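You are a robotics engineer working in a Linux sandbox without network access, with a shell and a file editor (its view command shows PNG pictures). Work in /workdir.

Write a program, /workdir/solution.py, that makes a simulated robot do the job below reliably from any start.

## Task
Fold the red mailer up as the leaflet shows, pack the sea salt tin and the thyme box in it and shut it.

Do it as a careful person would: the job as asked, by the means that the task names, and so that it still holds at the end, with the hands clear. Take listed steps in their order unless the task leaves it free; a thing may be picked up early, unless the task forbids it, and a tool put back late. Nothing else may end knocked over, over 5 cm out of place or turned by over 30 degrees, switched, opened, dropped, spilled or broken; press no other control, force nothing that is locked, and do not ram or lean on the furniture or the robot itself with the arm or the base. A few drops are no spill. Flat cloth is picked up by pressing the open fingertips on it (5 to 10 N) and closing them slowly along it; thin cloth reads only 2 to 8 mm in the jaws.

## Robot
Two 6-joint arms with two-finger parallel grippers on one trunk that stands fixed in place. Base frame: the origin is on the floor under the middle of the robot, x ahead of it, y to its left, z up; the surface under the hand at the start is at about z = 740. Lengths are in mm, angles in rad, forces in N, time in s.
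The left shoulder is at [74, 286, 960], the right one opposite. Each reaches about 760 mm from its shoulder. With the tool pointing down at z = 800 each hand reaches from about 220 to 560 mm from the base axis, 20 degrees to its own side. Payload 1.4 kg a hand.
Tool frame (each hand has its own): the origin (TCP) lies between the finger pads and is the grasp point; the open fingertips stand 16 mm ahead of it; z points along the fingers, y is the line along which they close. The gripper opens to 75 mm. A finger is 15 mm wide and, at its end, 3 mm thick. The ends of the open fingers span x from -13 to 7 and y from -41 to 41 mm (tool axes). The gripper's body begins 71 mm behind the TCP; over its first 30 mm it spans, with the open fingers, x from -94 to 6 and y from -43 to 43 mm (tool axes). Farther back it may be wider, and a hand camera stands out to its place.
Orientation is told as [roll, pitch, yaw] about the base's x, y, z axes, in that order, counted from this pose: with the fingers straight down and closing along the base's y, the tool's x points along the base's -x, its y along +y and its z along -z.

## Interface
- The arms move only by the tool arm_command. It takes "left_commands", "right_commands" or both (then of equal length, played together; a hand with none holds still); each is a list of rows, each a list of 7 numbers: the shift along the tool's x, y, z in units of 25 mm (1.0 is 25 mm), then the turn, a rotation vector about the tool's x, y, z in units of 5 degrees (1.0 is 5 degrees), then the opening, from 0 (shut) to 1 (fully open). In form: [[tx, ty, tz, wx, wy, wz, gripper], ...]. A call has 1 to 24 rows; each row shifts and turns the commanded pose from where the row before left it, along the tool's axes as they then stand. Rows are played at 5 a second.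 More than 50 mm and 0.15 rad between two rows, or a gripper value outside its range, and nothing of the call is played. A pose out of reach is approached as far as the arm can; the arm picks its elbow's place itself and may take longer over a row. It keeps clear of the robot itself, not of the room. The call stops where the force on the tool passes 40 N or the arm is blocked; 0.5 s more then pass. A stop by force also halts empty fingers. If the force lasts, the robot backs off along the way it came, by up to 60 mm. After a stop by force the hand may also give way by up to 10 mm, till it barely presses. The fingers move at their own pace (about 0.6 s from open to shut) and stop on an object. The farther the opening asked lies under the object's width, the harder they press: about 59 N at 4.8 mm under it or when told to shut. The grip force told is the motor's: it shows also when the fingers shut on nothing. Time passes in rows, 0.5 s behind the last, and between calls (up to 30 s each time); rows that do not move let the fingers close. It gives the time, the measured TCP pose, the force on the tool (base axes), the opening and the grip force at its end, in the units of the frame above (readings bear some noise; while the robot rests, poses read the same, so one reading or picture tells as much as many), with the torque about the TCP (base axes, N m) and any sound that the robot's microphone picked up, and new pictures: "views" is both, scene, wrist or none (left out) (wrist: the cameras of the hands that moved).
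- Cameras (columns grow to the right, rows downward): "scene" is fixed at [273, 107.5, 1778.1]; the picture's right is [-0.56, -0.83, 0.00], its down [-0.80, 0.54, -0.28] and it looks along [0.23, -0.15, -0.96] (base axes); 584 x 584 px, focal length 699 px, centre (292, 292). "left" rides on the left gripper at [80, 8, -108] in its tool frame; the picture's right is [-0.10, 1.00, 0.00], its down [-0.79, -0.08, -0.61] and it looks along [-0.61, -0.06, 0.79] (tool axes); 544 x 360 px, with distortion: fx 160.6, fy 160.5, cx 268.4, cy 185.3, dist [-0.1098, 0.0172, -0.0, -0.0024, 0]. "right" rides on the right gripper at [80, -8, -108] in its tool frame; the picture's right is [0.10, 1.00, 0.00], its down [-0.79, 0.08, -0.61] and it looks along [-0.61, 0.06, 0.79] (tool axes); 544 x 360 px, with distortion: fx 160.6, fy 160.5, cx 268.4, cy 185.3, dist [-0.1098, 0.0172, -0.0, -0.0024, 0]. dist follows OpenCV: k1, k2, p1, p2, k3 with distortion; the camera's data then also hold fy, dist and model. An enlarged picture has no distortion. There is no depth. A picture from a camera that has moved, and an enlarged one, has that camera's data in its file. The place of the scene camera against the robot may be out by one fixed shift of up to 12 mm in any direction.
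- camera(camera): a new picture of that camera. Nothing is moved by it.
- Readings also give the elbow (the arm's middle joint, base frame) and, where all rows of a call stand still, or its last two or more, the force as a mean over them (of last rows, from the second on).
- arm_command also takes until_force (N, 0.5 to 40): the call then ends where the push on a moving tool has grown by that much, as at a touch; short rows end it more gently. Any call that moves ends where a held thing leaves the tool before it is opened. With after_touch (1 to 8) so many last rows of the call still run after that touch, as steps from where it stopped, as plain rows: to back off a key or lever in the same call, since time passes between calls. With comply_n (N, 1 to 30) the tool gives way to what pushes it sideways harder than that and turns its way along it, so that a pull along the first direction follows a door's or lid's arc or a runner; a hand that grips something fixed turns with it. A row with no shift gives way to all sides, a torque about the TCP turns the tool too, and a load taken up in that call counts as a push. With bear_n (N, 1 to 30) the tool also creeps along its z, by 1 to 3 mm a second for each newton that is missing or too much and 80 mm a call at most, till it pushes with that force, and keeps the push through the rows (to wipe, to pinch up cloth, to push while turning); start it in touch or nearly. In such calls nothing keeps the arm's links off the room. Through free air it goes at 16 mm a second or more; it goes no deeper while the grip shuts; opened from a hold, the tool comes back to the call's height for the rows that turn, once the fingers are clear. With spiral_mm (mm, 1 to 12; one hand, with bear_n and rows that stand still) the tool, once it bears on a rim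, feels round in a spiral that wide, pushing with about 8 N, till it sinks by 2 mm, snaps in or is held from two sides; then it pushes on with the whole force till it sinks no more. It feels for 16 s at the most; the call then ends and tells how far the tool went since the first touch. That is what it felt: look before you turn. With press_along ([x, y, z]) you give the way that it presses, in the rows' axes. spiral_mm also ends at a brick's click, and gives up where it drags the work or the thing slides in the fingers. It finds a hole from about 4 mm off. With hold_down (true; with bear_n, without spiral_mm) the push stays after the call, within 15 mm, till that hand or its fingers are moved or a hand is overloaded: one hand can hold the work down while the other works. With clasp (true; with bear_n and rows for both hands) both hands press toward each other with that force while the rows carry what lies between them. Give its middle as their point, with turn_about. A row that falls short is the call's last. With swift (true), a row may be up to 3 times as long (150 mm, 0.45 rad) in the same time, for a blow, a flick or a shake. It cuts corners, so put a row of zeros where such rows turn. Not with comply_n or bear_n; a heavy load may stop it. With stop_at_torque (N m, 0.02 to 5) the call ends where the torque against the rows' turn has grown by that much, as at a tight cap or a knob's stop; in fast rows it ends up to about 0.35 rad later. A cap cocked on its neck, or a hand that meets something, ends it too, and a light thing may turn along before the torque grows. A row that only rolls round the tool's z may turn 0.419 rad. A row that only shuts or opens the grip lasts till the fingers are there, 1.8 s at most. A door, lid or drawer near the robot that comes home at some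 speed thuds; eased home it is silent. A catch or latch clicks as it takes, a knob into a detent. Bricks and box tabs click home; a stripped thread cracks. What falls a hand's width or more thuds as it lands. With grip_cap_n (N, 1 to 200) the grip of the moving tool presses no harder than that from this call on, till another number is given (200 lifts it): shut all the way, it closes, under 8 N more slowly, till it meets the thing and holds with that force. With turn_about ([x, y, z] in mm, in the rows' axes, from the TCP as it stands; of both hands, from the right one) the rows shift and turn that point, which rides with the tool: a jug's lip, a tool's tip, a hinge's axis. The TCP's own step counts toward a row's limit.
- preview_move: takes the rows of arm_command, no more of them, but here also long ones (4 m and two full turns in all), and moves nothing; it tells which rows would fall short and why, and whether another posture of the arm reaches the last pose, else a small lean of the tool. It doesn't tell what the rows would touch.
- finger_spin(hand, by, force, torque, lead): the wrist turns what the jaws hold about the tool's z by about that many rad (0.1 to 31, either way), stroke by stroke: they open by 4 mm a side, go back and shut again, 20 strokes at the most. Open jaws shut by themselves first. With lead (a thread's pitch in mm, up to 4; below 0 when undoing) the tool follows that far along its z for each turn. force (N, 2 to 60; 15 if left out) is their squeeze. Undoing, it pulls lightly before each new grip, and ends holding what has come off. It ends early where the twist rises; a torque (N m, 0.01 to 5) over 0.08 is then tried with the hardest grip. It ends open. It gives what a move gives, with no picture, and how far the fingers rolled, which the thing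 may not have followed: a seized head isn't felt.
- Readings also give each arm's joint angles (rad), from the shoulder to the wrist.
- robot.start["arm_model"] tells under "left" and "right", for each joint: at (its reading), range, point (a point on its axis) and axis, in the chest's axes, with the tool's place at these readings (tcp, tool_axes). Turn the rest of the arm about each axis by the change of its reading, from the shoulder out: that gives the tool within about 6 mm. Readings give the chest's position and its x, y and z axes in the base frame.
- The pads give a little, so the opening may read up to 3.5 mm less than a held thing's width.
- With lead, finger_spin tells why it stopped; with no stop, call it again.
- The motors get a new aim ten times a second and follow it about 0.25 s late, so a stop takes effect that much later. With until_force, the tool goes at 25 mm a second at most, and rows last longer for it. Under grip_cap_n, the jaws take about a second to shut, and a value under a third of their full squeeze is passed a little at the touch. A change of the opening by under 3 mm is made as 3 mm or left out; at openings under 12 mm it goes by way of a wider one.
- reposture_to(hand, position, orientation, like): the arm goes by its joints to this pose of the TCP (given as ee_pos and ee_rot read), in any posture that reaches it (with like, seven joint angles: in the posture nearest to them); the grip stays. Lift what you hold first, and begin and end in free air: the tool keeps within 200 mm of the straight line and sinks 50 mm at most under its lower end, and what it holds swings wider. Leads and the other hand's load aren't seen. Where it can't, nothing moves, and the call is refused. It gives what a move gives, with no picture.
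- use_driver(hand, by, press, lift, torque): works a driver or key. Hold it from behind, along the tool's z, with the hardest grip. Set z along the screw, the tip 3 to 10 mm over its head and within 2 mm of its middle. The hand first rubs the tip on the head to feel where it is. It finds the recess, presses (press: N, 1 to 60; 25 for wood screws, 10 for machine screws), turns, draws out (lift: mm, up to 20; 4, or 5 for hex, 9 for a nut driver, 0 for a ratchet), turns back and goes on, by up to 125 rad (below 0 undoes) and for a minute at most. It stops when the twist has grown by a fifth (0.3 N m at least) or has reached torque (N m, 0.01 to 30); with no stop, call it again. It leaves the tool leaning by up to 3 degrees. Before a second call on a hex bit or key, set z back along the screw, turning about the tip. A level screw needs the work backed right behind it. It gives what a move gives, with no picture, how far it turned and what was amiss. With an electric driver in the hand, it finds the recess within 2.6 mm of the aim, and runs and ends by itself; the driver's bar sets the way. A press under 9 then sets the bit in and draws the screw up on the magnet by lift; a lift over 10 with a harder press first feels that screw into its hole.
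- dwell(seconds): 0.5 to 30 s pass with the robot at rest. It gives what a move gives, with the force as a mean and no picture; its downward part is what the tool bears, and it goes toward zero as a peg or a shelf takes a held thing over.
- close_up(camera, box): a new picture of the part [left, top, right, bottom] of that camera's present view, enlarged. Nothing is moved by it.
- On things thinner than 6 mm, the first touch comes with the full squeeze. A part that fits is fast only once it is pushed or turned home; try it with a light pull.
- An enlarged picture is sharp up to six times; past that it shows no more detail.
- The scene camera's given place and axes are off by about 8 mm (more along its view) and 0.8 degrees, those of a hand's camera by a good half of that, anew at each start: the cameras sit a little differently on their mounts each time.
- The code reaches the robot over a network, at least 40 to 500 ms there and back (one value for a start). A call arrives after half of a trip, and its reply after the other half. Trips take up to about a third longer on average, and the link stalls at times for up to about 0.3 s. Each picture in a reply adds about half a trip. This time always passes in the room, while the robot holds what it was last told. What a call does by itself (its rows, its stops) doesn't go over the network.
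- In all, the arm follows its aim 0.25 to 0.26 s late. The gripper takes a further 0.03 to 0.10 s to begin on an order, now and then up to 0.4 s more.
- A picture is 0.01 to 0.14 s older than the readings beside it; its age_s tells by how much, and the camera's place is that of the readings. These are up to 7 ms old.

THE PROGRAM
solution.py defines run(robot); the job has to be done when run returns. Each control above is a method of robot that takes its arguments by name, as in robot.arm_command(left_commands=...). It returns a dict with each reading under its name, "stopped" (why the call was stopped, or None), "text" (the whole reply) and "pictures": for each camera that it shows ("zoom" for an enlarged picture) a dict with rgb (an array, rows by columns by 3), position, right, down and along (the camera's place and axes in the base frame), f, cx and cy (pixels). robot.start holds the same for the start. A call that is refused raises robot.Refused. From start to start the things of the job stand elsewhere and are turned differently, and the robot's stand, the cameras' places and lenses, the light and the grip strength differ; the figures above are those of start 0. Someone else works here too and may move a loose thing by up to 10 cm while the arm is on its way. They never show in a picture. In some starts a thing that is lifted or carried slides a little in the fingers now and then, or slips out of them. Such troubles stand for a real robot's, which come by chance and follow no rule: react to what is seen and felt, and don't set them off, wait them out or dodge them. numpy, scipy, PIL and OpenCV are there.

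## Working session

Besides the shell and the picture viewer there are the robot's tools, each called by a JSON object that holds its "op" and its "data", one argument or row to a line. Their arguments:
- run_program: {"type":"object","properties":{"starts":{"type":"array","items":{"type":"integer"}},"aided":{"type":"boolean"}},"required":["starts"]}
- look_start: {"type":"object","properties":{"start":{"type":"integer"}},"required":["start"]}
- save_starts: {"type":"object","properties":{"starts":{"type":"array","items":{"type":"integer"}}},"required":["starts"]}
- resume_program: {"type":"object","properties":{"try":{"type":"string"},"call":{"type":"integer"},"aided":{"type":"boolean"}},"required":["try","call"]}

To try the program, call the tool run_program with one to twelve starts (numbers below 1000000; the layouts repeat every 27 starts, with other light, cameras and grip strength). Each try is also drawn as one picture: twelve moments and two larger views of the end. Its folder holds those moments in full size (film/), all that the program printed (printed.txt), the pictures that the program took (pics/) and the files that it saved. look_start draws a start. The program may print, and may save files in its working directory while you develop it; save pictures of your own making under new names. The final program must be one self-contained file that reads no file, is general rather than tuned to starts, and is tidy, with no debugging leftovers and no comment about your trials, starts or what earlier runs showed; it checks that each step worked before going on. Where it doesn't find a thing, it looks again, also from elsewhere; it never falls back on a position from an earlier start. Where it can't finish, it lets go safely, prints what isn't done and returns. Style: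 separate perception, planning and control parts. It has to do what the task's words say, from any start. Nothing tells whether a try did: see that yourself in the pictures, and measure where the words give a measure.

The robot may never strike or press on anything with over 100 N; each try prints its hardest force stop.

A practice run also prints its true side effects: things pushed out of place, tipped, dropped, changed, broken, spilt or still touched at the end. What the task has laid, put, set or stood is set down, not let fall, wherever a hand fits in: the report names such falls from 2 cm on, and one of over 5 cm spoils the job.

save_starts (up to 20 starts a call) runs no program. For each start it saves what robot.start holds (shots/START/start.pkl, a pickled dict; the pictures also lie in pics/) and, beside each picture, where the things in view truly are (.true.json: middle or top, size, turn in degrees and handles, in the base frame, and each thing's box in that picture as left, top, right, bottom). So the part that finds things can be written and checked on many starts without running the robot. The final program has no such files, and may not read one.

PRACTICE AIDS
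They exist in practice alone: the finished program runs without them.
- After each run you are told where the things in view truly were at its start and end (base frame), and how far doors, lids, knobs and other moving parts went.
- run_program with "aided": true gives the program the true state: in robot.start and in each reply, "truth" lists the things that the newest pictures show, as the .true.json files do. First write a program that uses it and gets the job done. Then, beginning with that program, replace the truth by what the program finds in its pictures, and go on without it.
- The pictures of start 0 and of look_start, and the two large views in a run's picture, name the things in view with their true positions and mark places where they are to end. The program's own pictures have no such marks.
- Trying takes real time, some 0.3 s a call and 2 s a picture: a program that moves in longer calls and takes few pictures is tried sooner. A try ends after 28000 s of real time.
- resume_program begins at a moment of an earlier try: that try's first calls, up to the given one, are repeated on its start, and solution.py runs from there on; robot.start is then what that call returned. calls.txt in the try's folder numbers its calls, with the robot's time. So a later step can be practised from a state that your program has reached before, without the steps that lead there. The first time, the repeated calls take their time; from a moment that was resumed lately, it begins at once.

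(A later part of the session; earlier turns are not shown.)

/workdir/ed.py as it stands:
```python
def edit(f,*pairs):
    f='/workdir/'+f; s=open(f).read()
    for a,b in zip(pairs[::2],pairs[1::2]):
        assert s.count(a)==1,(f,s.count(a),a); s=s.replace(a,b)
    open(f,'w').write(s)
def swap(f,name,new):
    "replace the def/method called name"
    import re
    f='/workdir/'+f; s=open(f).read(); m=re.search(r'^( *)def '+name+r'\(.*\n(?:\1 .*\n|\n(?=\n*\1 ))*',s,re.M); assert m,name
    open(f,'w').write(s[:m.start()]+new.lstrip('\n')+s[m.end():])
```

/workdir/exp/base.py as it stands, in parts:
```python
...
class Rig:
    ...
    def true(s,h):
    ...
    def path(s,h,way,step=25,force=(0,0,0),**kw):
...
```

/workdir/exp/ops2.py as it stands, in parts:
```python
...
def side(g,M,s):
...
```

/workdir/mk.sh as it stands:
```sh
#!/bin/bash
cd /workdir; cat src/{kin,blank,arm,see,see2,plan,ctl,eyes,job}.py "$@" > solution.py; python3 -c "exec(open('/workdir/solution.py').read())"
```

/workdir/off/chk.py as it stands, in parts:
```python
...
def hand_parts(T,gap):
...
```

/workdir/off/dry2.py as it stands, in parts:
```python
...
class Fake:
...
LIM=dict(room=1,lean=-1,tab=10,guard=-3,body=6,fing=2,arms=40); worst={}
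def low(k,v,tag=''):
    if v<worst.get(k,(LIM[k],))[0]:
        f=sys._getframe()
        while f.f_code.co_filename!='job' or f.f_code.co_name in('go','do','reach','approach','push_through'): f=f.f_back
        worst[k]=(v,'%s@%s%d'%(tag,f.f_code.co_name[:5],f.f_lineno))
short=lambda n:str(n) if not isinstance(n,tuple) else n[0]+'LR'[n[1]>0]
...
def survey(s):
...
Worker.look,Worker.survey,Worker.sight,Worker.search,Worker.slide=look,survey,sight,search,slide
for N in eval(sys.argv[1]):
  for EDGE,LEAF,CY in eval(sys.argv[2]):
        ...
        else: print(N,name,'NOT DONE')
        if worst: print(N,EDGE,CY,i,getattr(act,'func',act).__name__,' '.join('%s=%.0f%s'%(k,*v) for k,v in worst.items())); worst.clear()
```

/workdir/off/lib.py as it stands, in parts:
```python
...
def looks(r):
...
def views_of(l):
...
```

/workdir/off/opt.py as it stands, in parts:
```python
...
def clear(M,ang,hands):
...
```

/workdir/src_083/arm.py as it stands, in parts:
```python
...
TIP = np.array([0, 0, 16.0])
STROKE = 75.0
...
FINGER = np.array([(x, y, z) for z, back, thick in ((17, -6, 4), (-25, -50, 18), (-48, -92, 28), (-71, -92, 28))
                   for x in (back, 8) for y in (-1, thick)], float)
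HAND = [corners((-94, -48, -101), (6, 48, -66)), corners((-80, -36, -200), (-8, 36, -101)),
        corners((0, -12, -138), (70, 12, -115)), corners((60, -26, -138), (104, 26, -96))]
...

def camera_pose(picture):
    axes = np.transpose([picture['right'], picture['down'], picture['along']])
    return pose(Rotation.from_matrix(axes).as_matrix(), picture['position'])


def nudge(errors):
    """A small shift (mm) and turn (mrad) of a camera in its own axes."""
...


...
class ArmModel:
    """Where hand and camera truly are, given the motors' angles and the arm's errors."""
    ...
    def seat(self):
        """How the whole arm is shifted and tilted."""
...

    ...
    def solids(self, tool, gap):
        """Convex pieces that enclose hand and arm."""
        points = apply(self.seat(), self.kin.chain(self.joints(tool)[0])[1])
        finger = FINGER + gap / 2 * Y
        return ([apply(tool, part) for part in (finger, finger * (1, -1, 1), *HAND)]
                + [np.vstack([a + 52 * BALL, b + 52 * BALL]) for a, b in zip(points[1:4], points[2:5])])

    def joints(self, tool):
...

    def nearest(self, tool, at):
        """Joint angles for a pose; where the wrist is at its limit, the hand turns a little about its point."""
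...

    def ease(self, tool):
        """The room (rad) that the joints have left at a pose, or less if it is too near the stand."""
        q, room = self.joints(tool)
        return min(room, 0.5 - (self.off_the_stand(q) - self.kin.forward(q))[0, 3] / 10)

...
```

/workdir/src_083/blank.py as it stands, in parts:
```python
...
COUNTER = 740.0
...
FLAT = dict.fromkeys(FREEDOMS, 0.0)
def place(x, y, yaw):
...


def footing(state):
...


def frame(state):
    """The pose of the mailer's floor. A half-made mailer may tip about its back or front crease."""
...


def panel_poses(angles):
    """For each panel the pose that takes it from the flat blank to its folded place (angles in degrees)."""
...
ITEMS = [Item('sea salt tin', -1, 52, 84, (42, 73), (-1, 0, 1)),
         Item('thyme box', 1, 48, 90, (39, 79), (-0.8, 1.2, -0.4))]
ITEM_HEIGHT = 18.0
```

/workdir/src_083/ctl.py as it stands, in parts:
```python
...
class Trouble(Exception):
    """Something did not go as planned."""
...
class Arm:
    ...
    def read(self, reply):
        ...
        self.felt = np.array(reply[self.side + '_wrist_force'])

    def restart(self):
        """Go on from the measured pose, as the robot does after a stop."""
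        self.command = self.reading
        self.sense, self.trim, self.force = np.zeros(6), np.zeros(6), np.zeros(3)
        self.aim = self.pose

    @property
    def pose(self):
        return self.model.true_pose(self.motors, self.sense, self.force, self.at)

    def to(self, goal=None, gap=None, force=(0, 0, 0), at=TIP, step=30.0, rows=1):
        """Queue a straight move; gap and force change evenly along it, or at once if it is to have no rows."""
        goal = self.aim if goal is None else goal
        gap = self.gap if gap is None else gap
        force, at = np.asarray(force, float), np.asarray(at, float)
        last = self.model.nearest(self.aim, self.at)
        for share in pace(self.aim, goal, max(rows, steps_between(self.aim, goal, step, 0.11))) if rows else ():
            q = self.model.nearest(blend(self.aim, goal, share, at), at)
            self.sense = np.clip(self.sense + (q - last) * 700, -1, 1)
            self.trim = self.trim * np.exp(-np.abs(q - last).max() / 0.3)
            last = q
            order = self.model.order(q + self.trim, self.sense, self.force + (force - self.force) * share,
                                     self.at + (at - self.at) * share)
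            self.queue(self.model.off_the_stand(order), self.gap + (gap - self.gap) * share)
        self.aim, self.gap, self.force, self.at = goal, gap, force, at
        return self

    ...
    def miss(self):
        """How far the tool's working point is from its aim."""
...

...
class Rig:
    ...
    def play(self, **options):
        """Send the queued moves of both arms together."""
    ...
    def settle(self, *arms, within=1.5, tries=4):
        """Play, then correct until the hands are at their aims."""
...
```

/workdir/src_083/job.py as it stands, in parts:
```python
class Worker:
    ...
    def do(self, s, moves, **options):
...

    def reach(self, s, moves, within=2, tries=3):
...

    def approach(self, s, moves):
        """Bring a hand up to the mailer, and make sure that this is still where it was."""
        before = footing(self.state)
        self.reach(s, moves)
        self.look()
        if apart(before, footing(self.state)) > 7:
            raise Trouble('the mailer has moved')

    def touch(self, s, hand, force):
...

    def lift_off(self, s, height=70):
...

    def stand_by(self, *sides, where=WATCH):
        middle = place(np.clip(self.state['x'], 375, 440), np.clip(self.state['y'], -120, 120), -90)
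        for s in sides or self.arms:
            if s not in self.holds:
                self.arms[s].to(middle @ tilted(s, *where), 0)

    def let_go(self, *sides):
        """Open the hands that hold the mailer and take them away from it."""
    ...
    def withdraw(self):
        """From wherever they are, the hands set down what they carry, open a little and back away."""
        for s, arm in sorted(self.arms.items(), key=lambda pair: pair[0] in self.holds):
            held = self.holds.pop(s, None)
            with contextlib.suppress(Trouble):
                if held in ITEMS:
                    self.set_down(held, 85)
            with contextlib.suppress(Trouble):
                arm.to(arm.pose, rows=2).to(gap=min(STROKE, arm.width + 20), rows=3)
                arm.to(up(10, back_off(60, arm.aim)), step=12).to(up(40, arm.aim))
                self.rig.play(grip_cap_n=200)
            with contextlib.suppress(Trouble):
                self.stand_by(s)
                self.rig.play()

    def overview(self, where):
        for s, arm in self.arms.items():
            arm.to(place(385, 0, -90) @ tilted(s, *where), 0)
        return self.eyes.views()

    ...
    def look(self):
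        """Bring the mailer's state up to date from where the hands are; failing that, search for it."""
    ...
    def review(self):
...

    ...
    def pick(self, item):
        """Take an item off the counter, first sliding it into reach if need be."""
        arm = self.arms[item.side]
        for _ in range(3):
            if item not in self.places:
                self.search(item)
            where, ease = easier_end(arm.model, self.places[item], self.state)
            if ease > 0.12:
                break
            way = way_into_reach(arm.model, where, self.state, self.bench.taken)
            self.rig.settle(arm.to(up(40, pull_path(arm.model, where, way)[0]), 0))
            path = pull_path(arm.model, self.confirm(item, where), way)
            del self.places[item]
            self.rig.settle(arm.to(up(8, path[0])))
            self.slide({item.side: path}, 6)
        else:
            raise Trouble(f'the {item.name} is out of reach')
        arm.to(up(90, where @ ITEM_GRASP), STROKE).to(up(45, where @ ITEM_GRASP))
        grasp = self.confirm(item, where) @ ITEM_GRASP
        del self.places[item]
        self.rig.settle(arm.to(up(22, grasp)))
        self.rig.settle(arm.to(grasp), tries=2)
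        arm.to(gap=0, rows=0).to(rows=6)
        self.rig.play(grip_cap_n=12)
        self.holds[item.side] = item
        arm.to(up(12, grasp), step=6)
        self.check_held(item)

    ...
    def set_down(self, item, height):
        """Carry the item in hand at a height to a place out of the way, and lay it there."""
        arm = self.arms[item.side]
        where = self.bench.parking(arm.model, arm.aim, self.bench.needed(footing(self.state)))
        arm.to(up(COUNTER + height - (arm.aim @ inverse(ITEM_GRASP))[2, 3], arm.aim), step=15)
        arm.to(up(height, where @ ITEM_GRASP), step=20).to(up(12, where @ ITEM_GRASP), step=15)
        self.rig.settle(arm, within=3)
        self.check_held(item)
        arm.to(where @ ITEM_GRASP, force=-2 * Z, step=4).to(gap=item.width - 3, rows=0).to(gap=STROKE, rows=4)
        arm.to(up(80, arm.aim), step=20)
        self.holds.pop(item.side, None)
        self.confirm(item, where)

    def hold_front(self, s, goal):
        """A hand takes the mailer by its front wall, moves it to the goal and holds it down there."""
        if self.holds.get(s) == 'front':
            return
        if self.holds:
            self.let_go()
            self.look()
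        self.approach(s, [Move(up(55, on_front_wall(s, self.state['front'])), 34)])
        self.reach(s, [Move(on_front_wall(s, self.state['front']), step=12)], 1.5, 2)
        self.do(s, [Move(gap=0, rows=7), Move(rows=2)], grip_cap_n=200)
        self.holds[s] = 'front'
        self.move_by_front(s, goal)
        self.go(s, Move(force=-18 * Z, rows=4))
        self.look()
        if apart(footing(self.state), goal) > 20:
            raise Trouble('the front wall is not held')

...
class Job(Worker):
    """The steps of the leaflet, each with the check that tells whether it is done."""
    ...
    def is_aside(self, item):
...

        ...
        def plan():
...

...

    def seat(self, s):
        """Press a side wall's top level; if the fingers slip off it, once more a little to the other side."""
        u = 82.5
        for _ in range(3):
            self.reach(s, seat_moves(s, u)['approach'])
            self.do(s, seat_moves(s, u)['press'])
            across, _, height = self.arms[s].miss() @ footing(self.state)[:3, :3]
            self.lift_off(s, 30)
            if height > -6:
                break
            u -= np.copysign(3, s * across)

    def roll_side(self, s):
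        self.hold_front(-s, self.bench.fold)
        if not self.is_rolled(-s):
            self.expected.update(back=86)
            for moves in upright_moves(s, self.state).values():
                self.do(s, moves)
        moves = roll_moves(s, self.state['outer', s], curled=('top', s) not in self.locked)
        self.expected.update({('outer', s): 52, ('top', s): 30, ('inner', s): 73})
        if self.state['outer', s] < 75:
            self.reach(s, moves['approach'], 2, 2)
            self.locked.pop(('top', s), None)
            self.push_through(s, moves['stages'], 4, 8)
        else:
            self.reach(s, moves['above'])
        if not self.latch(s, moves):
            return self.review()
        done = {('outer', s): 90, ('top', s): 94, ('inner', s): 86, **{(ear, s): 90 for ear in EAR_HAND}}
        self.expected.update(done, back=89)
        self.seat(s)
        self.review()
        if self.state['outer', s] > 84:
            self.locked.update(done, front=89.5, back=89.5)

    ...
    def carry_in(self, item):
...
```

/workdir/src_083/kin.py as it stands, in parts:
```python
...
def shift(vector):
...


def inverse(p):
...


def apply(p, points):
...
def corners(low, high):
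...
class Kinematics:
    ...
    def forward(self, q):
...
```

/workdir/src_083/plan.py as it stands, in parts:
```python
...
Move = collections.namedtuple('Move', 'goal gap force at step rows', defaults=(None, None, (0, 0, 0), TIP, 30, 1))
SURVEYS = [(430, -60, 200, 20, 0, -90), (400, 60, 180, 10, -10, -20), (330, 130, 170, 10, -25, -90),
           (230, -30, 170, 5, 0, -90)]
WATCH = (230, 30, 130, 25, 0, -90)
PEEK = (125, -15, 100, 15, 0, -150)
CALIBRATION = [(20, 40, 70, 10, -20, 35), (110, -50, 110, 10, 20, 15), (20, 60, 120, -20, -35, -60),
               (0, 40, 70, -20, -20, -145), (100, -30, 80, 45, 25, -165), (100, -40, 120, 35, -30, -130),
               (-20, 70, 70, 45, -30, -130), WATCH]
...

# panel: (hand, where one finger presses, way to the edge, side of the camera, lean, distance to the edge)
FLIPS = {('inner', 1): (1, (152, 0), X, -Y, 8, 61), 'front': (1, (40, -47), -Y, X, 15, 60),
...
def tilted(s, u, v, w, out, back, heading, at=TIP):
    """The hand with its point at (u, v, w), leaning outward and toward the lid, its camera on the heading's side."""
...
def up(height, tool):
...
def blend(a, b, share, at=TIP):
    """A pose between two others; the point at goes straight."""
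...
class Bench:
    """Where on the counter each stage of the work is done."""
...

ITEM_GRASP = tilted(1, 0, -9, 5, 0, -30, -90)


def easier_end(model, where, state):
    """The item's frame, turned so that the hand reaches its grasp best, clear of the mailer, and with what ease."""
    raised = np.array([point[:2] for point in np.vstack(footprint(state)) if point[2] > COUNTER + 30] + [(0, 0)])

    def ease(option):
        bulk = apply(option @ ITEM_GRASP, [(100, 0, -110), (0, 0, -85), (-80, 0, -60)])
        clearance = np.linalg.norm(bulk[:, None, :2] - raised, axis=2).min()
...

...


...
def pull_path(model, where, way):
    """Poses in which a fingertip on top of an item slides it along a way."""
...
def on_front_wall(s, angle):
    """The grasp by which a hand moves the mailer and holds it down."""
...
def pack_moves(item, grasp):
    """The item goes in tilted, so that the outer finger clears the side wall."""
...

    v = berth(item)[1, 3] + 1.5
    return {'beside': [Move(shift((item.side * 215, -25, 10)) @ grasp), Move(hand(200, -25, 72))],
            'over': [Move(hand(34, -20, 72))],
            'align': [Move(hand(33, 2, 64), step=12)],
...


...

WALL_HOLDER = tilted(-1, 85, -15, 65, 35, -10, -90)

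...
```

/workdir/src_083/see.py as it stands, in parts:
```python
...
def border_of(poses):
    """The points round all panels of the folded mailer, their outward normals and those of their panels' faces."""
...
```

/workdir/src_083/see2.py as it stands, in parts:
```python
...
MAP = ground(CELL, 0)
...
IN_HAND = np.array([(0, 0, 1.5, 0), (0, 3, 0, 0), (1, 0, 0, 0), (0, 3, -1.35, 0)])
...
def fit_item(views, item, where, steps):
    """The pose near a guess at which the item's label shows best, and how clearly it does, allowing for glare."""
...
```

View /workdir/pics/m.png

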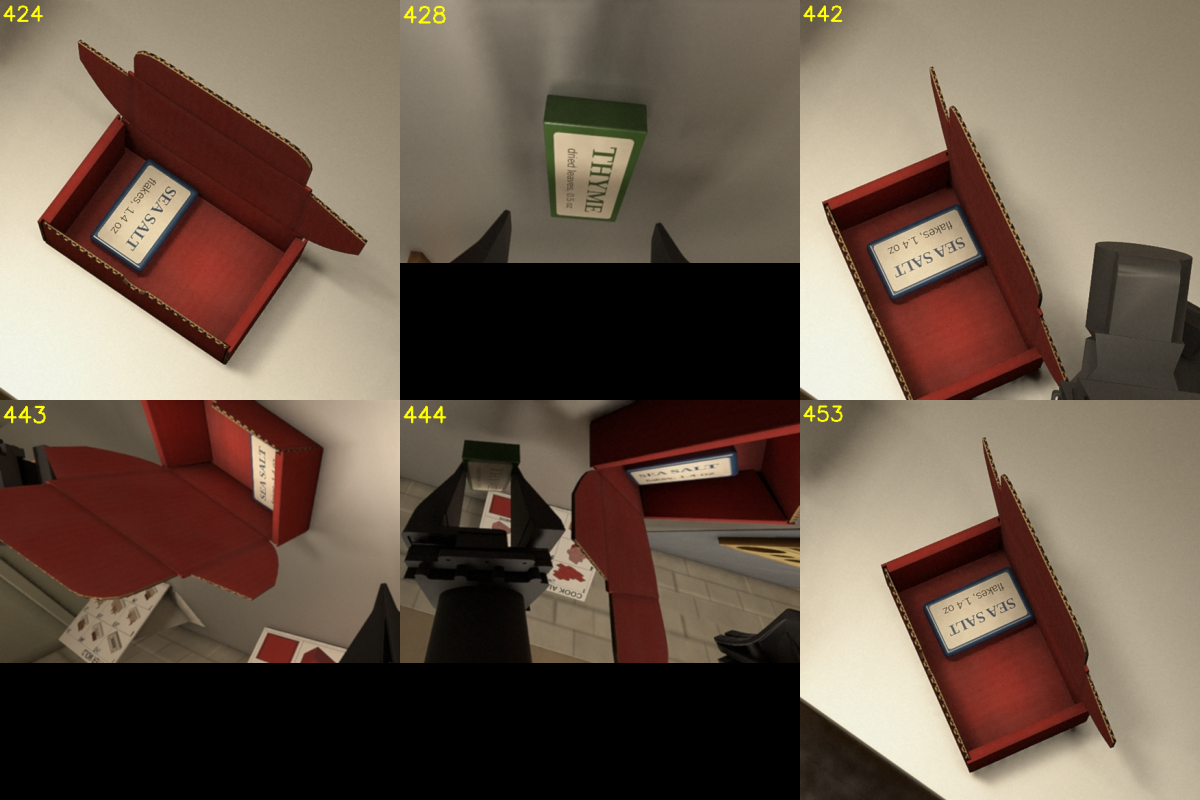

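```bash
cd /workdir; grep -c "out of reach, appr" runs/0[78]*/log.txt | grep -v ":0"; grep -h "out of reach, appr" runs/083_start90/log.txt | cut -c40-260 | head -3; python3 - <<'E'
C={}; exec(open('/workdir/off/chk.py').read(),C)
for _f in 'kin blank arm see see2 plan'.split(): exec(open(f'/workdir/src/{_f}.py').read())
st={**FLAT,'x':420,'y':0,'yaw':-90,'front':90,'back':90,**{(k,s):90 for k in('outer','top','inner','front_ear','back_ear') for s in(-1,1)}}
a=up(12,place(565,-246,-172)@ITEM_GRASP); b=footing(st)@pack_moves(ITEMS[1],ITEM_GRASP)['beside'][0].goal
for sh in np.linspace(0,1,6): print(round(sh,1),C['check']('right',blend(a,b,sh),47,footing(st),st,['floor'])['body'])
E
```

```text
runs/071_start25/log.txt:5
runs/083_start90/log.txt:5
g32 F4,12,-2 right hand out of reach, approached as far as the arm can: row 13 (row 13: the arm can't take that pose from this posture; short by 15.0 mm and 0.035 rad)
 g35 F-4,-16,0 right hand out of reach, approached as far as the arm can: row 1 (row 1: the arm would meet the robot's body; short by 16.0 mm and 0.017 rad)
 g35 F-4,-17,0 right hand out of reach, approached as far as the arm can: row 1 (row 1: the arm would meet the robot's body; short by 26.0 mm and 0.017 rad)
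0.0 (np.float64(40.749289670846736), 'lid')
0.2 (np.float64(-0.0873976111197976), ('wing', 1))
0.4 (np.float64(10.991890940256269), ('outer', 1))
0.6 (np.float64(36.477983412912174), ('wing', 1))
0.8 (np.float64(48.49615145747411), ('wing', 1))
1.0 (np.float64(48.01860764389492), ('wing', 1))
```

```bash
cd /workdir; cat > off/hf.py <<'E'
import pickle
for _f in 'kin blank arm see see2 plan'.split(): exec(open(f'/workdir/src/{_f}.py').read())
S=pickle.load(open('/workdir/shots/9/start.pkl','rb')); M={-1:ArmModel('left',S),1:ArmModel('right',S)}
for x in (320,360,400,460,520):
  for y in (-100,0,100):
    print(x,y,' | '.join(' '.join('%3.0f'%(100*min(M[s].ease(place(x,y,yaw)@up(h,on_front_wall(s,89))) for h in (0,55))) for s in(-1,1)) for yaw in (-150,-126,-110,-90,-70,-50)))
E
python3 off/hf.py; grep -n "def solve" -A32 src/kin.py; for f in $(grep -l "has moved" runs/08[23]*/log.txt runs/071*/log.txt); do grep -h -m1 "bring_blank:the mailer has moved" -B8 $f | grep LOOK | cut -c1-100; done
```

```text
320 -100  -3 -725 |  50 -319 |  50  16 |  50  39 |  50  25 | -408 -19
320 0 -26 -725 |  27 -319 |  50  38 |  49  49 |  38  50 | -408  16
320 100 -51 -725 | -12 -319 |  25  50 |  39  50 |  16  50 | -408  47
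360 -100 -17 -325 |  50  23 |  50  31 |  50  50 |  50  22 |  -8 -22
360 0 -30 -325 |  20  50 |  50  50 |  50  50 |  50  50 |  -8  10
360 100 -53 -325 | -14  50 |  22  50 |  50  50 |  31  50 |  -8  39
400 -100 -41  44 |  43  37 |  50  47 |  50  50 |  50  20 |  50 -23
400 0 -34  50 |  15  50 |  50  50 |  50  50 |  50  50 |  50   5
400 100 -54  50 | -16  50 |  20  50 |  50  50 |  47  50 |  37  31
460 -100 -63  50 |   9  50 |  50  50 |  50  50 |  50  17 |  50 -25
460 0 -53  50 |   8  50 |  49  50 |  50  50 |  50  49 |  50  -3
460 100 -62  50 | -18  50 |  17  50 |  50  50 |  50  50 |  50 -18
520 -100 -113  50 | -36  50 |  38  50 |  50  50 |  50  15 |  50 -48
520 0 -82  50 | -30  50 |  35  50 |  50  50 |  50  35 |  50 -35
520 100 -66  50 | -44  50 |  15  50 |  50  50 |  50  38 |  50 -49
118:    def solve(self, tool):
119-        """Joint angles for a tool pose, and the least room (rad) left to any limit."""
120-        wrist = apply(tool, self.wrist) - self.base
121-        heading = np.arctan2(wrist[1], wrist[0])
122-        radial = np.array([np.cos(heading), np.sin(heading), 0])
123-        across = np.array([-radial[1], radial[0], 0])
124-        along = tool[:3, 2]
125-        pitch = np.arctan2(along @ radial, along[2]) % (2 * np.pi)
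126-        out = np.hypot(wrist[0], wrist[1]) - self.offset - self.link * np.sin(pitch)
127-        up = wrist[2] - self.link * np.cos(pitch)
128-        cosine = (out ** 2 + up ** 2 - self.upper ** 2 - self.fore ** 2) / (2 * self.upper * self.fore)
129-        bend = np.arccos(np.clip(cosine, -1, 1))
130-        q = np.zeros(6)
131-        q[0] = heading * np.sign(self.axes[0][2])
132-        q[1] = np.arctan2(out, up) - np.arctan2(self.fore * np.sin(bend), self.upper + self.fore * np.cos(bend))
133-        q[2] = bend - self.crook
134-        q[3] = pitch - q[1] - q[2]
135-        q[4] = np.pi / 2 - np.arcsin(np.clip(along @ across, -1, 1)) * np.sign(self.axes[4][0])
136-        rest = self.forward(q)[:3, :3].T @ tool[:3, :3]
137-        q[5] = np.arctan2(rest[1, 0], rest[0, 0]) * np.sign(self.axes[5][2])
138-        room = min((q - self.range[:, 0]).min(), (self.range[:, 1] - q).min(), bend if cosine < 1 else 1 - cosine)
139-        return q, room
```

```bash
cd /workdir && for d in runs/083_start{39,42,38,54,55,60} runs/082_start46; do echo $d; awk '/STEP 22/{f=1} f' $d/log.txt | grep -B2 "LOOK shut:5" | cut -c1-130 | head -3; done; grep -n "def hold_side_wall" -A10 solution.py | head -12
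```

```text
runs/083_start39
[567 947]    shut:4 l m-46,-30,-56 g0 F0,0,3 r m-134,48,-13 g0 F8,-11,-4
[568 952]    shut:4 l m-46,-30,-56 g0 F-1,0,2 r m1,0,-1 g0 F-3,9,2
[571 952] LOOK shut:5 s260/282 l144/170 r90/100 @381,7,-100 t-0 e-2.5,0.2,-1.0 T0 ld=-0(-2) Lw=93(92)
runs/083_start42
[626 1031]    shut:4 l m-40,-43,-62 g0 F0,0,0 r m-138,48,-8 g0 F8,-12,-2
[627 1036]    shut:4 l m-41,-43,-62 g0 F0,-1,1 r m-1,-3,0 g0 F-3,10,2
[630 1036] LOOK shut:5 s166/193 l121/137 r52/97 @406,5,-100 t-0 e1.2,9.3,-0.2 T0 ld=3(-6) tk=61(66) Lw=90(92) Rw=102(96)
runs/083_start38
[559 953]    shut:4 l m1,-1,2 g0 F0,-2,22 r m-123,51,-12 g0 F7,-13,-4
[560 958]    shut:4 l m1,-1,2 g0 F-1,-2,22 r m2,1,1 g0 F-4,10,1
[563 958] LOOK shut:5 s144/172 l221/241 r83/86 @424,2,-91 t-0 e-0.8,0.8,-0.1 T0 ld=5(3) Rw=88(94)
runs/083_start54
[606 1009]    shut:4 l m0,-2,1 g0 F0,1,21 r m-126,52,-13 g0 F8,-12,-2
[607 1014]    shut:4 l m1,-2,1 g0 F-1,1,21 r m-1,0,-2 g0 F-4,10,1
[610 1014] LOOK shut:5 s164/194 l222/244 r74/76 @423,0,-91 t-0 e0.2,-0.6,-0.2 T0 ld=4(3) Rw=86(93)
runs/083_start55
[603 1030]    shut:4 l m0,2,0 g0 F0,2,20 r m-123,49,-10 g0 F7,-12,-3
[604 1035]    shut:4 l m0,2,0 g0 F0,1,20 r m2,0,1 g0 F-3,10,2
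[607 1035] LOOK shut:5 s257/280 l205/241 r78/80 @420,1,-90 t-0 e-1.8,0.9,-0.2 T0 ld=5(3) Rw=87(92)
runs/083_start60
[597 998]    shut:4 l m-2,0,-1 g0 F-1,1,21 r m-124,48,-11 g0 F7,-13,-3
[598 1002]    shut:4 l m-2,0,-1 g0 F-1,2,22 r m2,-1,1 g0 F-3,10,1
[601 1002] LOOK shut:5 s295/330 l227/250 r73/75 @422,2,-90 t-0 e-1.5,1.1,-0.7 T0 ld=4(3) Lt=94(89) Li=86(90)
runs/082_start46
[588 1040]    shut:4 l m-44,-36,-61 g0 F2,0,3 r m-138,52,-10 g0 F7,-11,-4
[589 1045]    shut:4 l m-44,-36,-61 g0 F1,1,2 r m2,2,0 g0 F-4,10,1
[592 1045] LOOK shut:5 s53/71 l200/206 r89/97 @404,-1,-96 t-0 e0.1,1.3,0.0 T0 ld=5(3)
1740:    def hold_side_wall(self):
1741-        """The left hand holds the mailer down by the top of its side wall."""
1742-        self.let_go()
1743-        self.review()
1744-        self.approach(-1, [Move(shift(-70 * X) @ up(30, WALL_HOLDER), 0), Move(up(10, WALL_HOLDER), step=15)])
1745-        self.reach(-1, [Move(up(6, WALL_HOLDER))], 1.5)
1746-        self.touch(-1, footing(self.state) @ WALL_HOLDER, 20)
1747-        self.holds[-1] = 'side'
1748-
1749-    def push_through(self, s, stages, within, seconds):
1750-        """Push a flap round stage by stage, and hold it there till its crease has set."""
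```

```bash
cd /workdir && python3 - <<'E'
exec(open('ed.py').read())
edit('src/arm.py', """def camera_pose(picture):""", '''def hand_parts(gap):
    """Convex pieces that enclose a hand, in the tool's frame."""
    finger = FINGER + gap / 2 * Y
    return [finger, finger * (1, -1, 1), *HAND]


def camera_pose(picture):''',
"""        finger = FINGER + gap / 2 * Y
        return ([apply(tool, part) for part in (finger, finger * (1, -1, 1), *HAND)]
""", """        return ([apply(tool, part) for part in hand_parts(gap)]
""",
"""    def ease(self, tool):""", '''    def shortfall(self, tool, at):
        """How far from a pose the tool's point would stay for the arm's limits."""
        q = self.nearest(tool, at).clip(*self.kin.range.T)
        return np.linalg.norm(apply(self.seat() @ self.kin.forward(q), at) - apply(tool, at))

    def ease(self, tool):''')
edit('src/ctl.py', """        last = self.model.nearest(self.aim, self.at)
        for share""", """        if self.model.shortfall(goal, at) > 45:
            raise Trouble('a pose is out of reach')
        last = self.model.nearest(self.aim, self.at)
        for share""",
"""            if any(int(lack) > 25 for lack in re.findall(r'short by (\\d+)', reply['text'])):
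                raise Trouble('a pose was out of reach')
""", """            if short := {side for side, lack in SHORT.findall(reply['text']) if int(lack) > 6}:
                for arm in busy:
                    if arm.side in short:
                        arm.give_up()
                raise Trouble('a pose was not reached')
""",
"""SLIP = re.compile(r'row (\\d+).*left the tool')
""", """SLIP = re.compile(r'row (\\d+).*left the tool')
SHORT = re.compile(r'(left|right) hand out of reach.*?short by (\\d+)')
""",
"""    @property
    def pose(self):""", '''    def give_up(self):
        """Go on from as far as the arm has got, as the robot does when rows fall short."""
        self.aim, self.trim = self.pose, np.zeros(6)
        order = self.model.order(self.model.joints(self.aim)[0], self.sense, self.force, self.at)
        self.command = self.model.kin.forward(order)

    @property
    def pose(self):''')
edit('src/plan.py', """def easier_end(model, where, state):""", '''def detour(model, start, goal, parts, state):
    """Poses by which a hand, made of some parts, keeps clear of the mailer; none if the straight way will do."""
    points = border_of(frame(state) @ np.array(list(panel_poses(state).values())))[0]
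    hulls = [ConvexHull(part).equations for part in parts]

    def clearance(tool):
        local = apply(inverse(tool), points)
        return min((local @ hull[:, :3].T + hull[:, 3]).max(1).min() for hull in hulls)

    def merit(way):
        legs = zip([start, *way], [*way, goal])
        return min(enough, *(clearance(blend(a, b, k / 12)) for a, b in legs for k in range(12)))

    enough = min(14, clearance(start) - 2, clearance(goal) - 2)
    if merit([]) >= enough:
        return []
    shifts = [shift((0, np.copysign(out, model.kin.base[1]), high)) for out, high in DETOURS]
    ways = [[aside @ stop for stop in stops] for aside in shifts
            for stops in ([blend(start, goal, 0.5)], [start], [goal], [start, goal])]
    return max([[]] + [way for way in ways if min(map(model.ease, way)) > 0.05], key=merit)


def easier_end(model, where, state):''',
"""ITEM_GRASP = tilted(1, 0, -9, 5, 0, -30, -90)
""", """ITEM_GRASP = tilted(1, 0, -9, 5, 0, -30, -90)
LOAD = apply(inverse(ITEM_GRASP), corners((-26, -50, -5), (26, 50, ITEM_HEIGHT)))
""",
"""# panel: (hand, where one""", """# How far ahead, outward and up a hand may swerve.
DETOURS = [(-40, 20, 0), (0, 50, 30), (-80, 40, 20), (0, 100, 70), (0, 30, 130), (0, 150, 120), (0, 50, 220)]

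# panel: (hand, where one""",
"shift((0, np.copysign(out, model.kin.base[1]), high)) for out, high in DETOURS]", "shift((ahead, np.copysign(out, model.kin.base[1]), high)) for ahead, out, high in DETOURS]",
"""Move(hand(200, -25, 72))],
            'over': [Move(hand(34, -20, 72))],""", """Move(hand(200, -25, 86))],
            'over': [Move(hand(34, -20, 86))],""",
"WALL_HOLDER = tilted(-1, 85, -15, 65, 35, -10, -90)", "WALL_HOLDER = tilted(-1, 83.5, -15, 65, 35, -10, -90)")
swap('src/plan.py', 'seat_moves', '''def on_side_wall(s):
    """Both fingertips stand on the top of a side wall."""
    return tilted(s, 82.5, -10, 65, 0, -25, -90, np.array([4, 0, 16]))
''')
edit('src/job.py', '''    def approach(self, s, moves):
        """Bring a hand up to the mailer, and make sure that this is still where it was."""
        before = footing(self.state)
''', '''    def make_way(self, s, goal, gap=0):
        """Queue what detour a hand needs on its way to a goal."""
        arm = self.arms[s]
        parts = hand_parts(max(gap, arm.width)) + [LOAD] * (self.holds.get(s) in ITEMS)
        for stop in detour(arm.model, arm.aim, goal, parts, {**self.state, **self.expected}):
            arm.to(stop)

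    def travel(self, s, goal, gap=0, step=30):
        self.make_way(s, goal, gap)
        return self.arms[s].to(goal, gap, step=step)

    def approach(self, s, moves):
        """Bring a hand up to the mailer, and make sure that this is still where it was."""
        before = footing(self.state)
        self.make_way(s, before @ moves[0].goal)
''',
"self.arms[s].to(middle @ tilted(s, *where), 0)", "self.travel(s, middle @ tilted(s, *where))",
"""        for s, arm in self.arms.items():
            arm.to(place(385, 0, -90) @ tilted(s, *where), 0)
""", """        for s in self.arms:
            self.travel(s, place(385, 0, -90) @ tilted(s, *where))
""",
"self.rig.settle(arm.to(up(40, pull_path(arm.model, where, way)[0]), 0))", "self.rig.settle(self.travel(item.side, up(40, pull_path(arm.model, where, way)[0])))",
"arm.to(up(90, where @ ITEM_GRASP), STROKE).to(", "self.travel(item.side, up(90, where @ ITEM_GRASP), STROKE).to(",
"arm.to(up(height, where @ ITEM_GRASP), step=20).to(", "self.travel(item.side, up(height, where @ ITEM_GRASP), step=20).to(",
'''        """From wherever they are, the hands set down what they carry, open a little and back away."""
''', '''        """From wherever they are, the hands set down what they carry, open a little and back away."""
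        with contextlib.suppress(Trouble):
            self.rig.play()
''',
"""        if self.holds:
            self.let_go()
            self.look()
        self.approach(s, [Move(up(55""", """        ease = {side: self.arms[side].model.ease(footing(self.state) @ on_front_wall(side, 90)) for side in self.arms}
        if ease[s] < min(0.08, ease[-s]):
            self.hold_front(-s, goal)
        if self.holds:
            self.let_go()
            self.look()
        self.approach(s, [Move(up(55""",
"""        self.reach(-1, [Move(up(6, WALL_HOLDER))], 1.5)
        self.touch(-1, footing(self.state) @ WALL_HOLDER, 20)
        self.holds[-1] = 'side'
""", """        if not self.press_on_wall(-1, WALL_HOLDER, 20):
            raise Trouble('the finger slips off the side wall')
        self.holds[-1] = 'side'
""",
"[Move(shift(-70 * X) @ up(30, WALL_HOLDER), 0), Move(up(10, WALL_HOLDER), step=15)]", "[Move(shift(-70 * X) @ up(30, WALL_HOLDER), 0), Move(up(25, WALL_HOLDER), step=15)]",
"""    def hold_side_wall(self):""", '''    def press_on_wall(self, s, hand, force):
        """Press on a side wall's top; after a slip, a little to the other side. Tells whether the fingers stay."""
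        for _ in range(3):
            self.reach(s, [Move(up(25, hand), 0), Move(up(7, hand), step=8)], 1.5)
            self.do(s, [Move(hand, step=3), Move(force=-force * Z, rows=12)])
            across, _, height = self.arms[s].miss() @ footing(self.state)[:3, :3]
            if height > -6:
                return True
            self.lift_off(s, 30)
            self.look()
            hand = shift(-np.copysign(2.5, across) * X) @ hand
        return False

    def hold_side_wall(self):''',
"""        self.seat(s)
""", """        if self.press_on_wall(s, on_side_wall(s), 24):
            self.lift_off(s, 30)
""")
s=open('src/job.py').read()
a=s.index("    def seat(self, s):"); b=s.index("    def roll_side(self, s):")
open('src/job.py','w').write(s[:a]+s[b:])
E
python3 - <<'E'
exec(open('/workdir/ed.py').read())
edit('/workdir/off/dry2.py', "for N in eval(sys.argv[1]):", '''_d=detour
def detour(m,a,b,p,st):
    w=_d(m,a,b,p,st)
    if w:
        f=sys._getframe(2)
        while f.f_code.co_name in('travel','approach','review'): f=f.f_back
        worst['det%d'%len(worst)]=(len(w),'%s:%s'%(f.f_code.co_name[:6],','.join('%d'%v for v in apply(inverse(footing(st))@w[0],TIP))))
    return w
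_s=ArmModel.shortfall
def sf(m,t,at):
    r=_s(m,t,at)
    if r>max(10,worst.get('short',(0,))[0]): worst['short']=(r,'')
    return r
ArmModel.shortfall=sf
if os.environ.get('X'): exec(os.environ['X'])
for N in eval(sys.argv[1]):''', "in('go','do','reach','approach','push_through')", "in('go','do','reach','approach','push_through','travel','make_way')")
E
time timeout 550 python3 off/dry2.py "[9,7]" "[(250,700,0)]" 23 2>&1 | tail -30 | cut -c1-200
```

```text
9 250 0 1 put_aside to=528,280
9 pull 1
9 250 0 2 put_aside to=536,-304
9 250 0 6 raise_front tab=6l@raise399 body=6l:front_earL@raise401 fing=-1l:front@raise401
9 250 0 7 break_back body=-1r:lid@lift_57
9 250 0 8 raise_back tab=-3l@touch53 body=1l:wingL@lift_57 fing=-1l:wingL@lift_57
9 250 0 11 lift_side tab=1r@lift_474
9 250 0 12 roll_side body=0r:tuck@lift_57 fing=-1r:outerR@latch498
9 250 0 15 lift_side tab=1l@lift_474
9 250 0 16 roll_side body=0l:tuck@lift_57 fing=-1l:outerL@latch498
7 250 0 1 put_aside to=528,252
7 250 0 6 raise_front tab=6l@raise399 body=6l:front_earL@raise401 fing=-1l:front@raise401
7 250 0 7 break_back body=-1r:lid@lift_57
7 250 0 8 raise_back tab=-3l@touch53 body=1l:wingL@lift_57 fing=-1l:wingL@lift_57
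7 250 0 11 lift_side tab=1r@lift_474
7 250 0 12 roll_side body=0r:tuck@lift_57 fing=-1r:outerR@latch498
7 250 0 15 lift_side tab=1l@lift_474
7 250 0 16 roll_side body=0l:tuck@lift_57 fing=-1l:outerL@latch498Traceback (most recent call last):
  File "<stdin>", line 2, in <module>
  File "<string>", line 2, in edit
FileNotFoundError: [Errno 2] No such file or directory: '/workdir//workdir/off/dry2.py'

real	1m6.546s
user	1m1.698s
sys	0m3.173s
```

```bash
cd /workdir && python3 - <<'E'
exec(open('/workdir/ed.py').read())
edit('off/dry2.py', "for N in eval(sys.argv[1]):", '''_d=detour
def detour(m,a,b,p,st):
    w=_d(m,a,b,p,st)
    if w:
        f=sys._getframe(2)
        while f.f_code.co_name in('travel','approach','review'): f=f.f_back
        worst['det%d'%len(worst)]=(len(w),'%s:%s'%(f.f_code.co_name[:6],','.join('%d'%v for v in apply(inverse(footing(st))@w[0],TIP))))
    return w
_s=ArmModel.shortfall
def sf(m,t,at):
    r=_s(m,t,at)
    if r>max(10,worst.get('short',(0,))[0]): worst['short']=(r,'')
    return r
ArmModel.shortfall=sf
if os.environ.get('X'): exec(os.environ['X'])
for N in eval(sys.argv[1]):''', "in('go','do','reach','approach','push_through')", "in('go','do','reach','approach','push_through','travel','make_way')")
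E
(timeout 560 python3 off/dry2.py "[9,16,22,2,25]" "[(250,700,0)]" 23 > /tmp/d1.txt 2>&1 &  timeout 560 python3 off/dry2.py "[9]" "[(300,750,0),(350,800,0),(200,630,-70),(200,630,70)]" 23 > /tmp/d2.txt 2>&1; wait); cat /tmp/d1.txt /tmp/d2.txt | sed -E 's/ (tab|body|fing)=[^ ]*@(lift_[0-9]+|latch[0-9]+|touch53|raise(399|401))//g' | awk 'NF>5' | grep -v "put_aside to=[0-9,-]*$" | cut -c1-170
```

```text
9 250 0 12 roll_side det2=1stand_:176,-28,113
9 250 0 16 roll_side det2=1stand_:-176,-28,113
9 250 0 17 pack det0=1stand_:-111,-72,98
9 250 0 18 pack det0=1stand_:111,-71,98
9 250 0 19 fold_tuck det0=1stand_:-159,-51,117
16 250 0 12 roll_side det2=1stand_:176,-28,113
16 250 0 16 roll_side det2=1stand_:-176,-28,113
16 250 0 17 pack det0=1stand_:-111,-72,98
16 250 0 18 pack det0=1stand_:111,-71,98
16 250 0 19 fold_tuck det0=1stand_:-159,-51,117
22 250 0 2 put_aside det0=1set_do:179,274,17 to=528,-272
22 250 0 12 roll_side det2=1stand_:176,-28,113
22 250 0 16 roll_side det2=1stand_:-176,-28,113
22 250 0 17 pack det0=1stand_:-111,-72,98
22 250 0 18 pack det0=1stand_:111,-71,98
22 250 0 19 fold_tuck det0=1stand_:-159,-51,117
2 250 0 12 roll_side det2=1stand_:176,-28,113
2 250 0 16 roll_side det2=1stand_:-176,-28,113
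2 250 0 17 pack det0=1stand_:-111,-72,98
2 250 0 18 pack det0=1stand_:111,-71,98
2 250 0 19 fold_tuck det0=1stand_:-159,-51,117
25 250 0 12 roll_side det2=1stand_:176,-28,113
25 250 0 16 roll_side det2=1stand_:-176,-28,113
25 250 0 17 pack det0=1stand_:-111,-72,98
25 250 0 18 pack det0=1stand_:111,-71,98
25 250 0 19 fold_tuck det0=1stand_:-159,-51,117
9 300 0 12 roll_side det2=1stand_:176,-28,113
9 300 0 16 roll_side det2=1stand_:-176,-28,113
9 300 0 17 pack det0=1stand_:-111,-72,98
9 300 0 18 pack det0=1stand_:111,-71,98
9 300 0 19 fold_tuck det0=1stand_:-159,-51,117
9 350 0 3 flip lean=-1r@flip383
9 350 0 12 roll_side det2=1stand_:176,-28,113
9 350 0 16 roll_side det2=1stand_:-176,-28,113
9 350 0 17 pack det0=1stand_:-111,-72,98
9 350 0 18 pack det0=1stand_:111,-71,98
9 350 0 19 fold_tuck det0=1stand_:-159,-51,117
9 200 -70 6 raise_front guard=-18l@raise394
9 200 -70 12 roll_side det2=1stand_:176,-28,113
9 200 -70 16 roll_side det2=1stand_:-176,-28,113
9 200 -70 17 pack det0=1stand_:-111,-72,98
9 200 -70 18 pack det0=1stand_:111,-71,98
9 200 -70 19 fold_tuck det0=1stand_:-159,-51,117
9 200 70 3 flip lean=-1r@flip383
9 200 70 6 raise_front guard=-18l@raise394
9 200 70 7 break_back lean=-3l@let_g70
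9 200 70 9 fold_ear lean=-6l@hold_241
9 200 70 12 roll_side det2=1stand_:176,-28,113
9 200 70 16 roll_side det2=1stand_:-176,-28,113
9 200 70 17 pack det0=1stand_:-111,-72,98
9 200 70 18 pack det0=1stand_:111,-71,98
9 200 70 19 fold_tuck det0=1stand_:-159,-51,117
```

```bash
cd /workdir && python3 - <<'E'
exec(open('/workdir/ed.py').read())
edit('src/plan.py', """    hulls = [ConvexHull(part).equations for part in parts]
""", """    points = points[points[:, 2] > COUNTER + 10]
    hulls = [ConvexHull(part).equations for part in parts]
""", ".max(1).min() for hull in hulls)", ".max(1).min(initial=99) for hull in hulls)")
E
cat > off/mc.py <<'E'
src=open('/workdir/off/dry2.py').read(); exec(src[:src.index('for N in eval')])
N,EDGE,LEAF,CY=9,250,760,0; rng=np.random.default_rng(int(sys.argv[2])); LIM.update(body=4,fing=1,tab=-9,lean=-8,guard=-9,arms=25)
def fresh():
    global J
    J=Job(Fake()); J.late=False; J.survey(); J.bench=Bench(250,(MAP[...,0]>LEAF)|(np.abs(MAP[...,1])>480))
    J.state.update({'x':420,'y':0,'yaw':-90,'front':90,'back':90,**{(k,s):90 for k in('outer','top','inner','front_ear','back_ear') for s in(-1,1)}}); J.review(); worst.clear()
def out(*a):
    w={k:v for k,v in worst.items() if not k.startswith('det')}
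    if w: print(*a,' '.join('%s=%.0f%s'%(k,*v) for k,v in w.items()))
    return bool(w)
fresh(); print('survey',max(J.arms[s].model.shortfall(place(x,y,-90)@tilted(s,*h),TIP) for s in(-1,1) for h in SURVEYS+CALIBRATION+[PEEK] for x,y in [(385,0)]).round(),[[round(J.arms[1].model.shortfall(place(x,y,-90)@tilted(1,*h),TIP)) for h in SURVEYS+[WATCH,PEEK]] for x in(375,440) for y in(-120,120)]) if sys.argv[1]=='item' else 0
n=bad=0
while n<int(sys.argv[3]):
    fresh()
    try:
        if sys.argv[1]=='item':
            it=ITEMS[rng.integers(2)]; p=(rng.uniform(290,700),-it.side*rng.uniform(170,420),rng.uniform(-180,180)); J.places[it]=J.true[it]=place(*p)
            if not J.is_aside(it): continue
            n+=1; J.carry_in(it)
        else:
            r,a=100*rng.random()**.5,rng.uniform(0,7); p=(420+r*np.cos(a),r*np.sin(a),rng.uniform(-130,-50)); J.state.update(zip(('x','y','yaw'),p)); n+=1
            s=rng.choice([-1,1]); p+=(s,); J.stand_by(); J.look(); worst.clear(); J.hold_front(s,J.bench.pack); J.let_go()
    except Trouble as t: worst['T']=(0,str(t))
    bad+=out(np.round(p))
print(bad,n)
E
(timeout 560 python3 off/mc.py item 0 80 > /tmp/d1.txt 2>&1 &  timeout 560 python3 off/mc.py box 0 80 > /tmp/d2.txt 2>&1; wait); tail -n 22 /tmp/d1.txt /tmp/d2.txt | cut -c1-170
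```

```text
==> /tmp/d1.txt <==
survey 0.0 [[0, 0, 0, 0, 0, 0], [0, 0, 0, 0, 0, 0], [0, 0, 0, 0, 0, 0], [0, 0, 0, 0, 0, 0]]
9 pull -1
9 pull 1
9 pull 1
9 pull 1
9 pull 1
9 pull 1
9 pull -1
9 pull -1
9 pull -1
9 pull 1
9 pull 1
9 pull -1
9 pull 1
9 pull 1
9 pull -1
9 pull 1
9 pull 1
9 pull -1
9 pull 1
0 80

==> /tmp/d2.txt <==
[ 403.   17. -118.    1.] body=3r:tuck@hold_240
[363. -51. -65.  -1.] body=4l:tuck@hold_240
2 80
```

```bash
cd /workdir; cat > off/ih3.py <<'E'
exec(open('/workdir/off/lib.py').read())
d='/workdir/runs/083_start61'; S=pickle.load(open(d+'/state_17.pkl','rb')); st=pickle.load(open(d+'/start.pkl','rb'))
m=ArmModel('left',st); m.errors[:]=S['arms'][-1][1]
WIDE=IN_HAND*[[1.7],[1],[1],[1]]
for l in looks('083_start61'):
    if l['n'] in(423,430) and 'last' in l:
        V=views_of(l); v=[v for v in V if v.name=='left'][0]
        tool=v.pose@inverse(m.mount@nudge(m.errors[m.MOUNT])); held=tool@inverse(ITEM_GRASP)
        for steps in(IN_HAND,WIDE):
            r=fit_item(V,ITEMS[0],held,steps); print(l['n'],(inverse(held)@r[0])[:3,3].round(1),round(r[1],2))
D=[]
for d in sorted(glob.glob('/workdir/runs/083*')):
    for l in looks(os.path.basename(d)):
        if 'item' in l and len(l['steps'])==4:
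            V=views_of(l); R=[fit_item(V,ITEMS[l['item']>0],l['guess'],s) for s in(IN_HAND,WIDE)]; D.append(np.linalg.norm((R[0][0]-R[1][0])[:3,3]))
print(np.round(D,1))
E
python3 off/ih3.py
```

```text
423 [  0.   10.9 -11.8] 0.65
423 [  0.1  10.9 -11.7] 0.65
430 [  0.2  11.2 -11.6] 0.71
430 [  0.2  11.2 -11.6] 0.71
[0.  0.1 0.1 0.1 0.  0.1 0.2 1.  0.  0.  0.1 0.1 0.2 0.1 0.  0.  0.  0.  0.  0.1 0.  0.1 0.1]
```

```bash
cd /workdir && ./mk.sh && awk 'length>120' solution.py; python3 -m pyflakes solution.py 2>&1 | head -3; ./mk.sh dev/h.py && rm -rf src_084 && cp -r src src_084
```

```text
python3.13: No module named pyflakes
```

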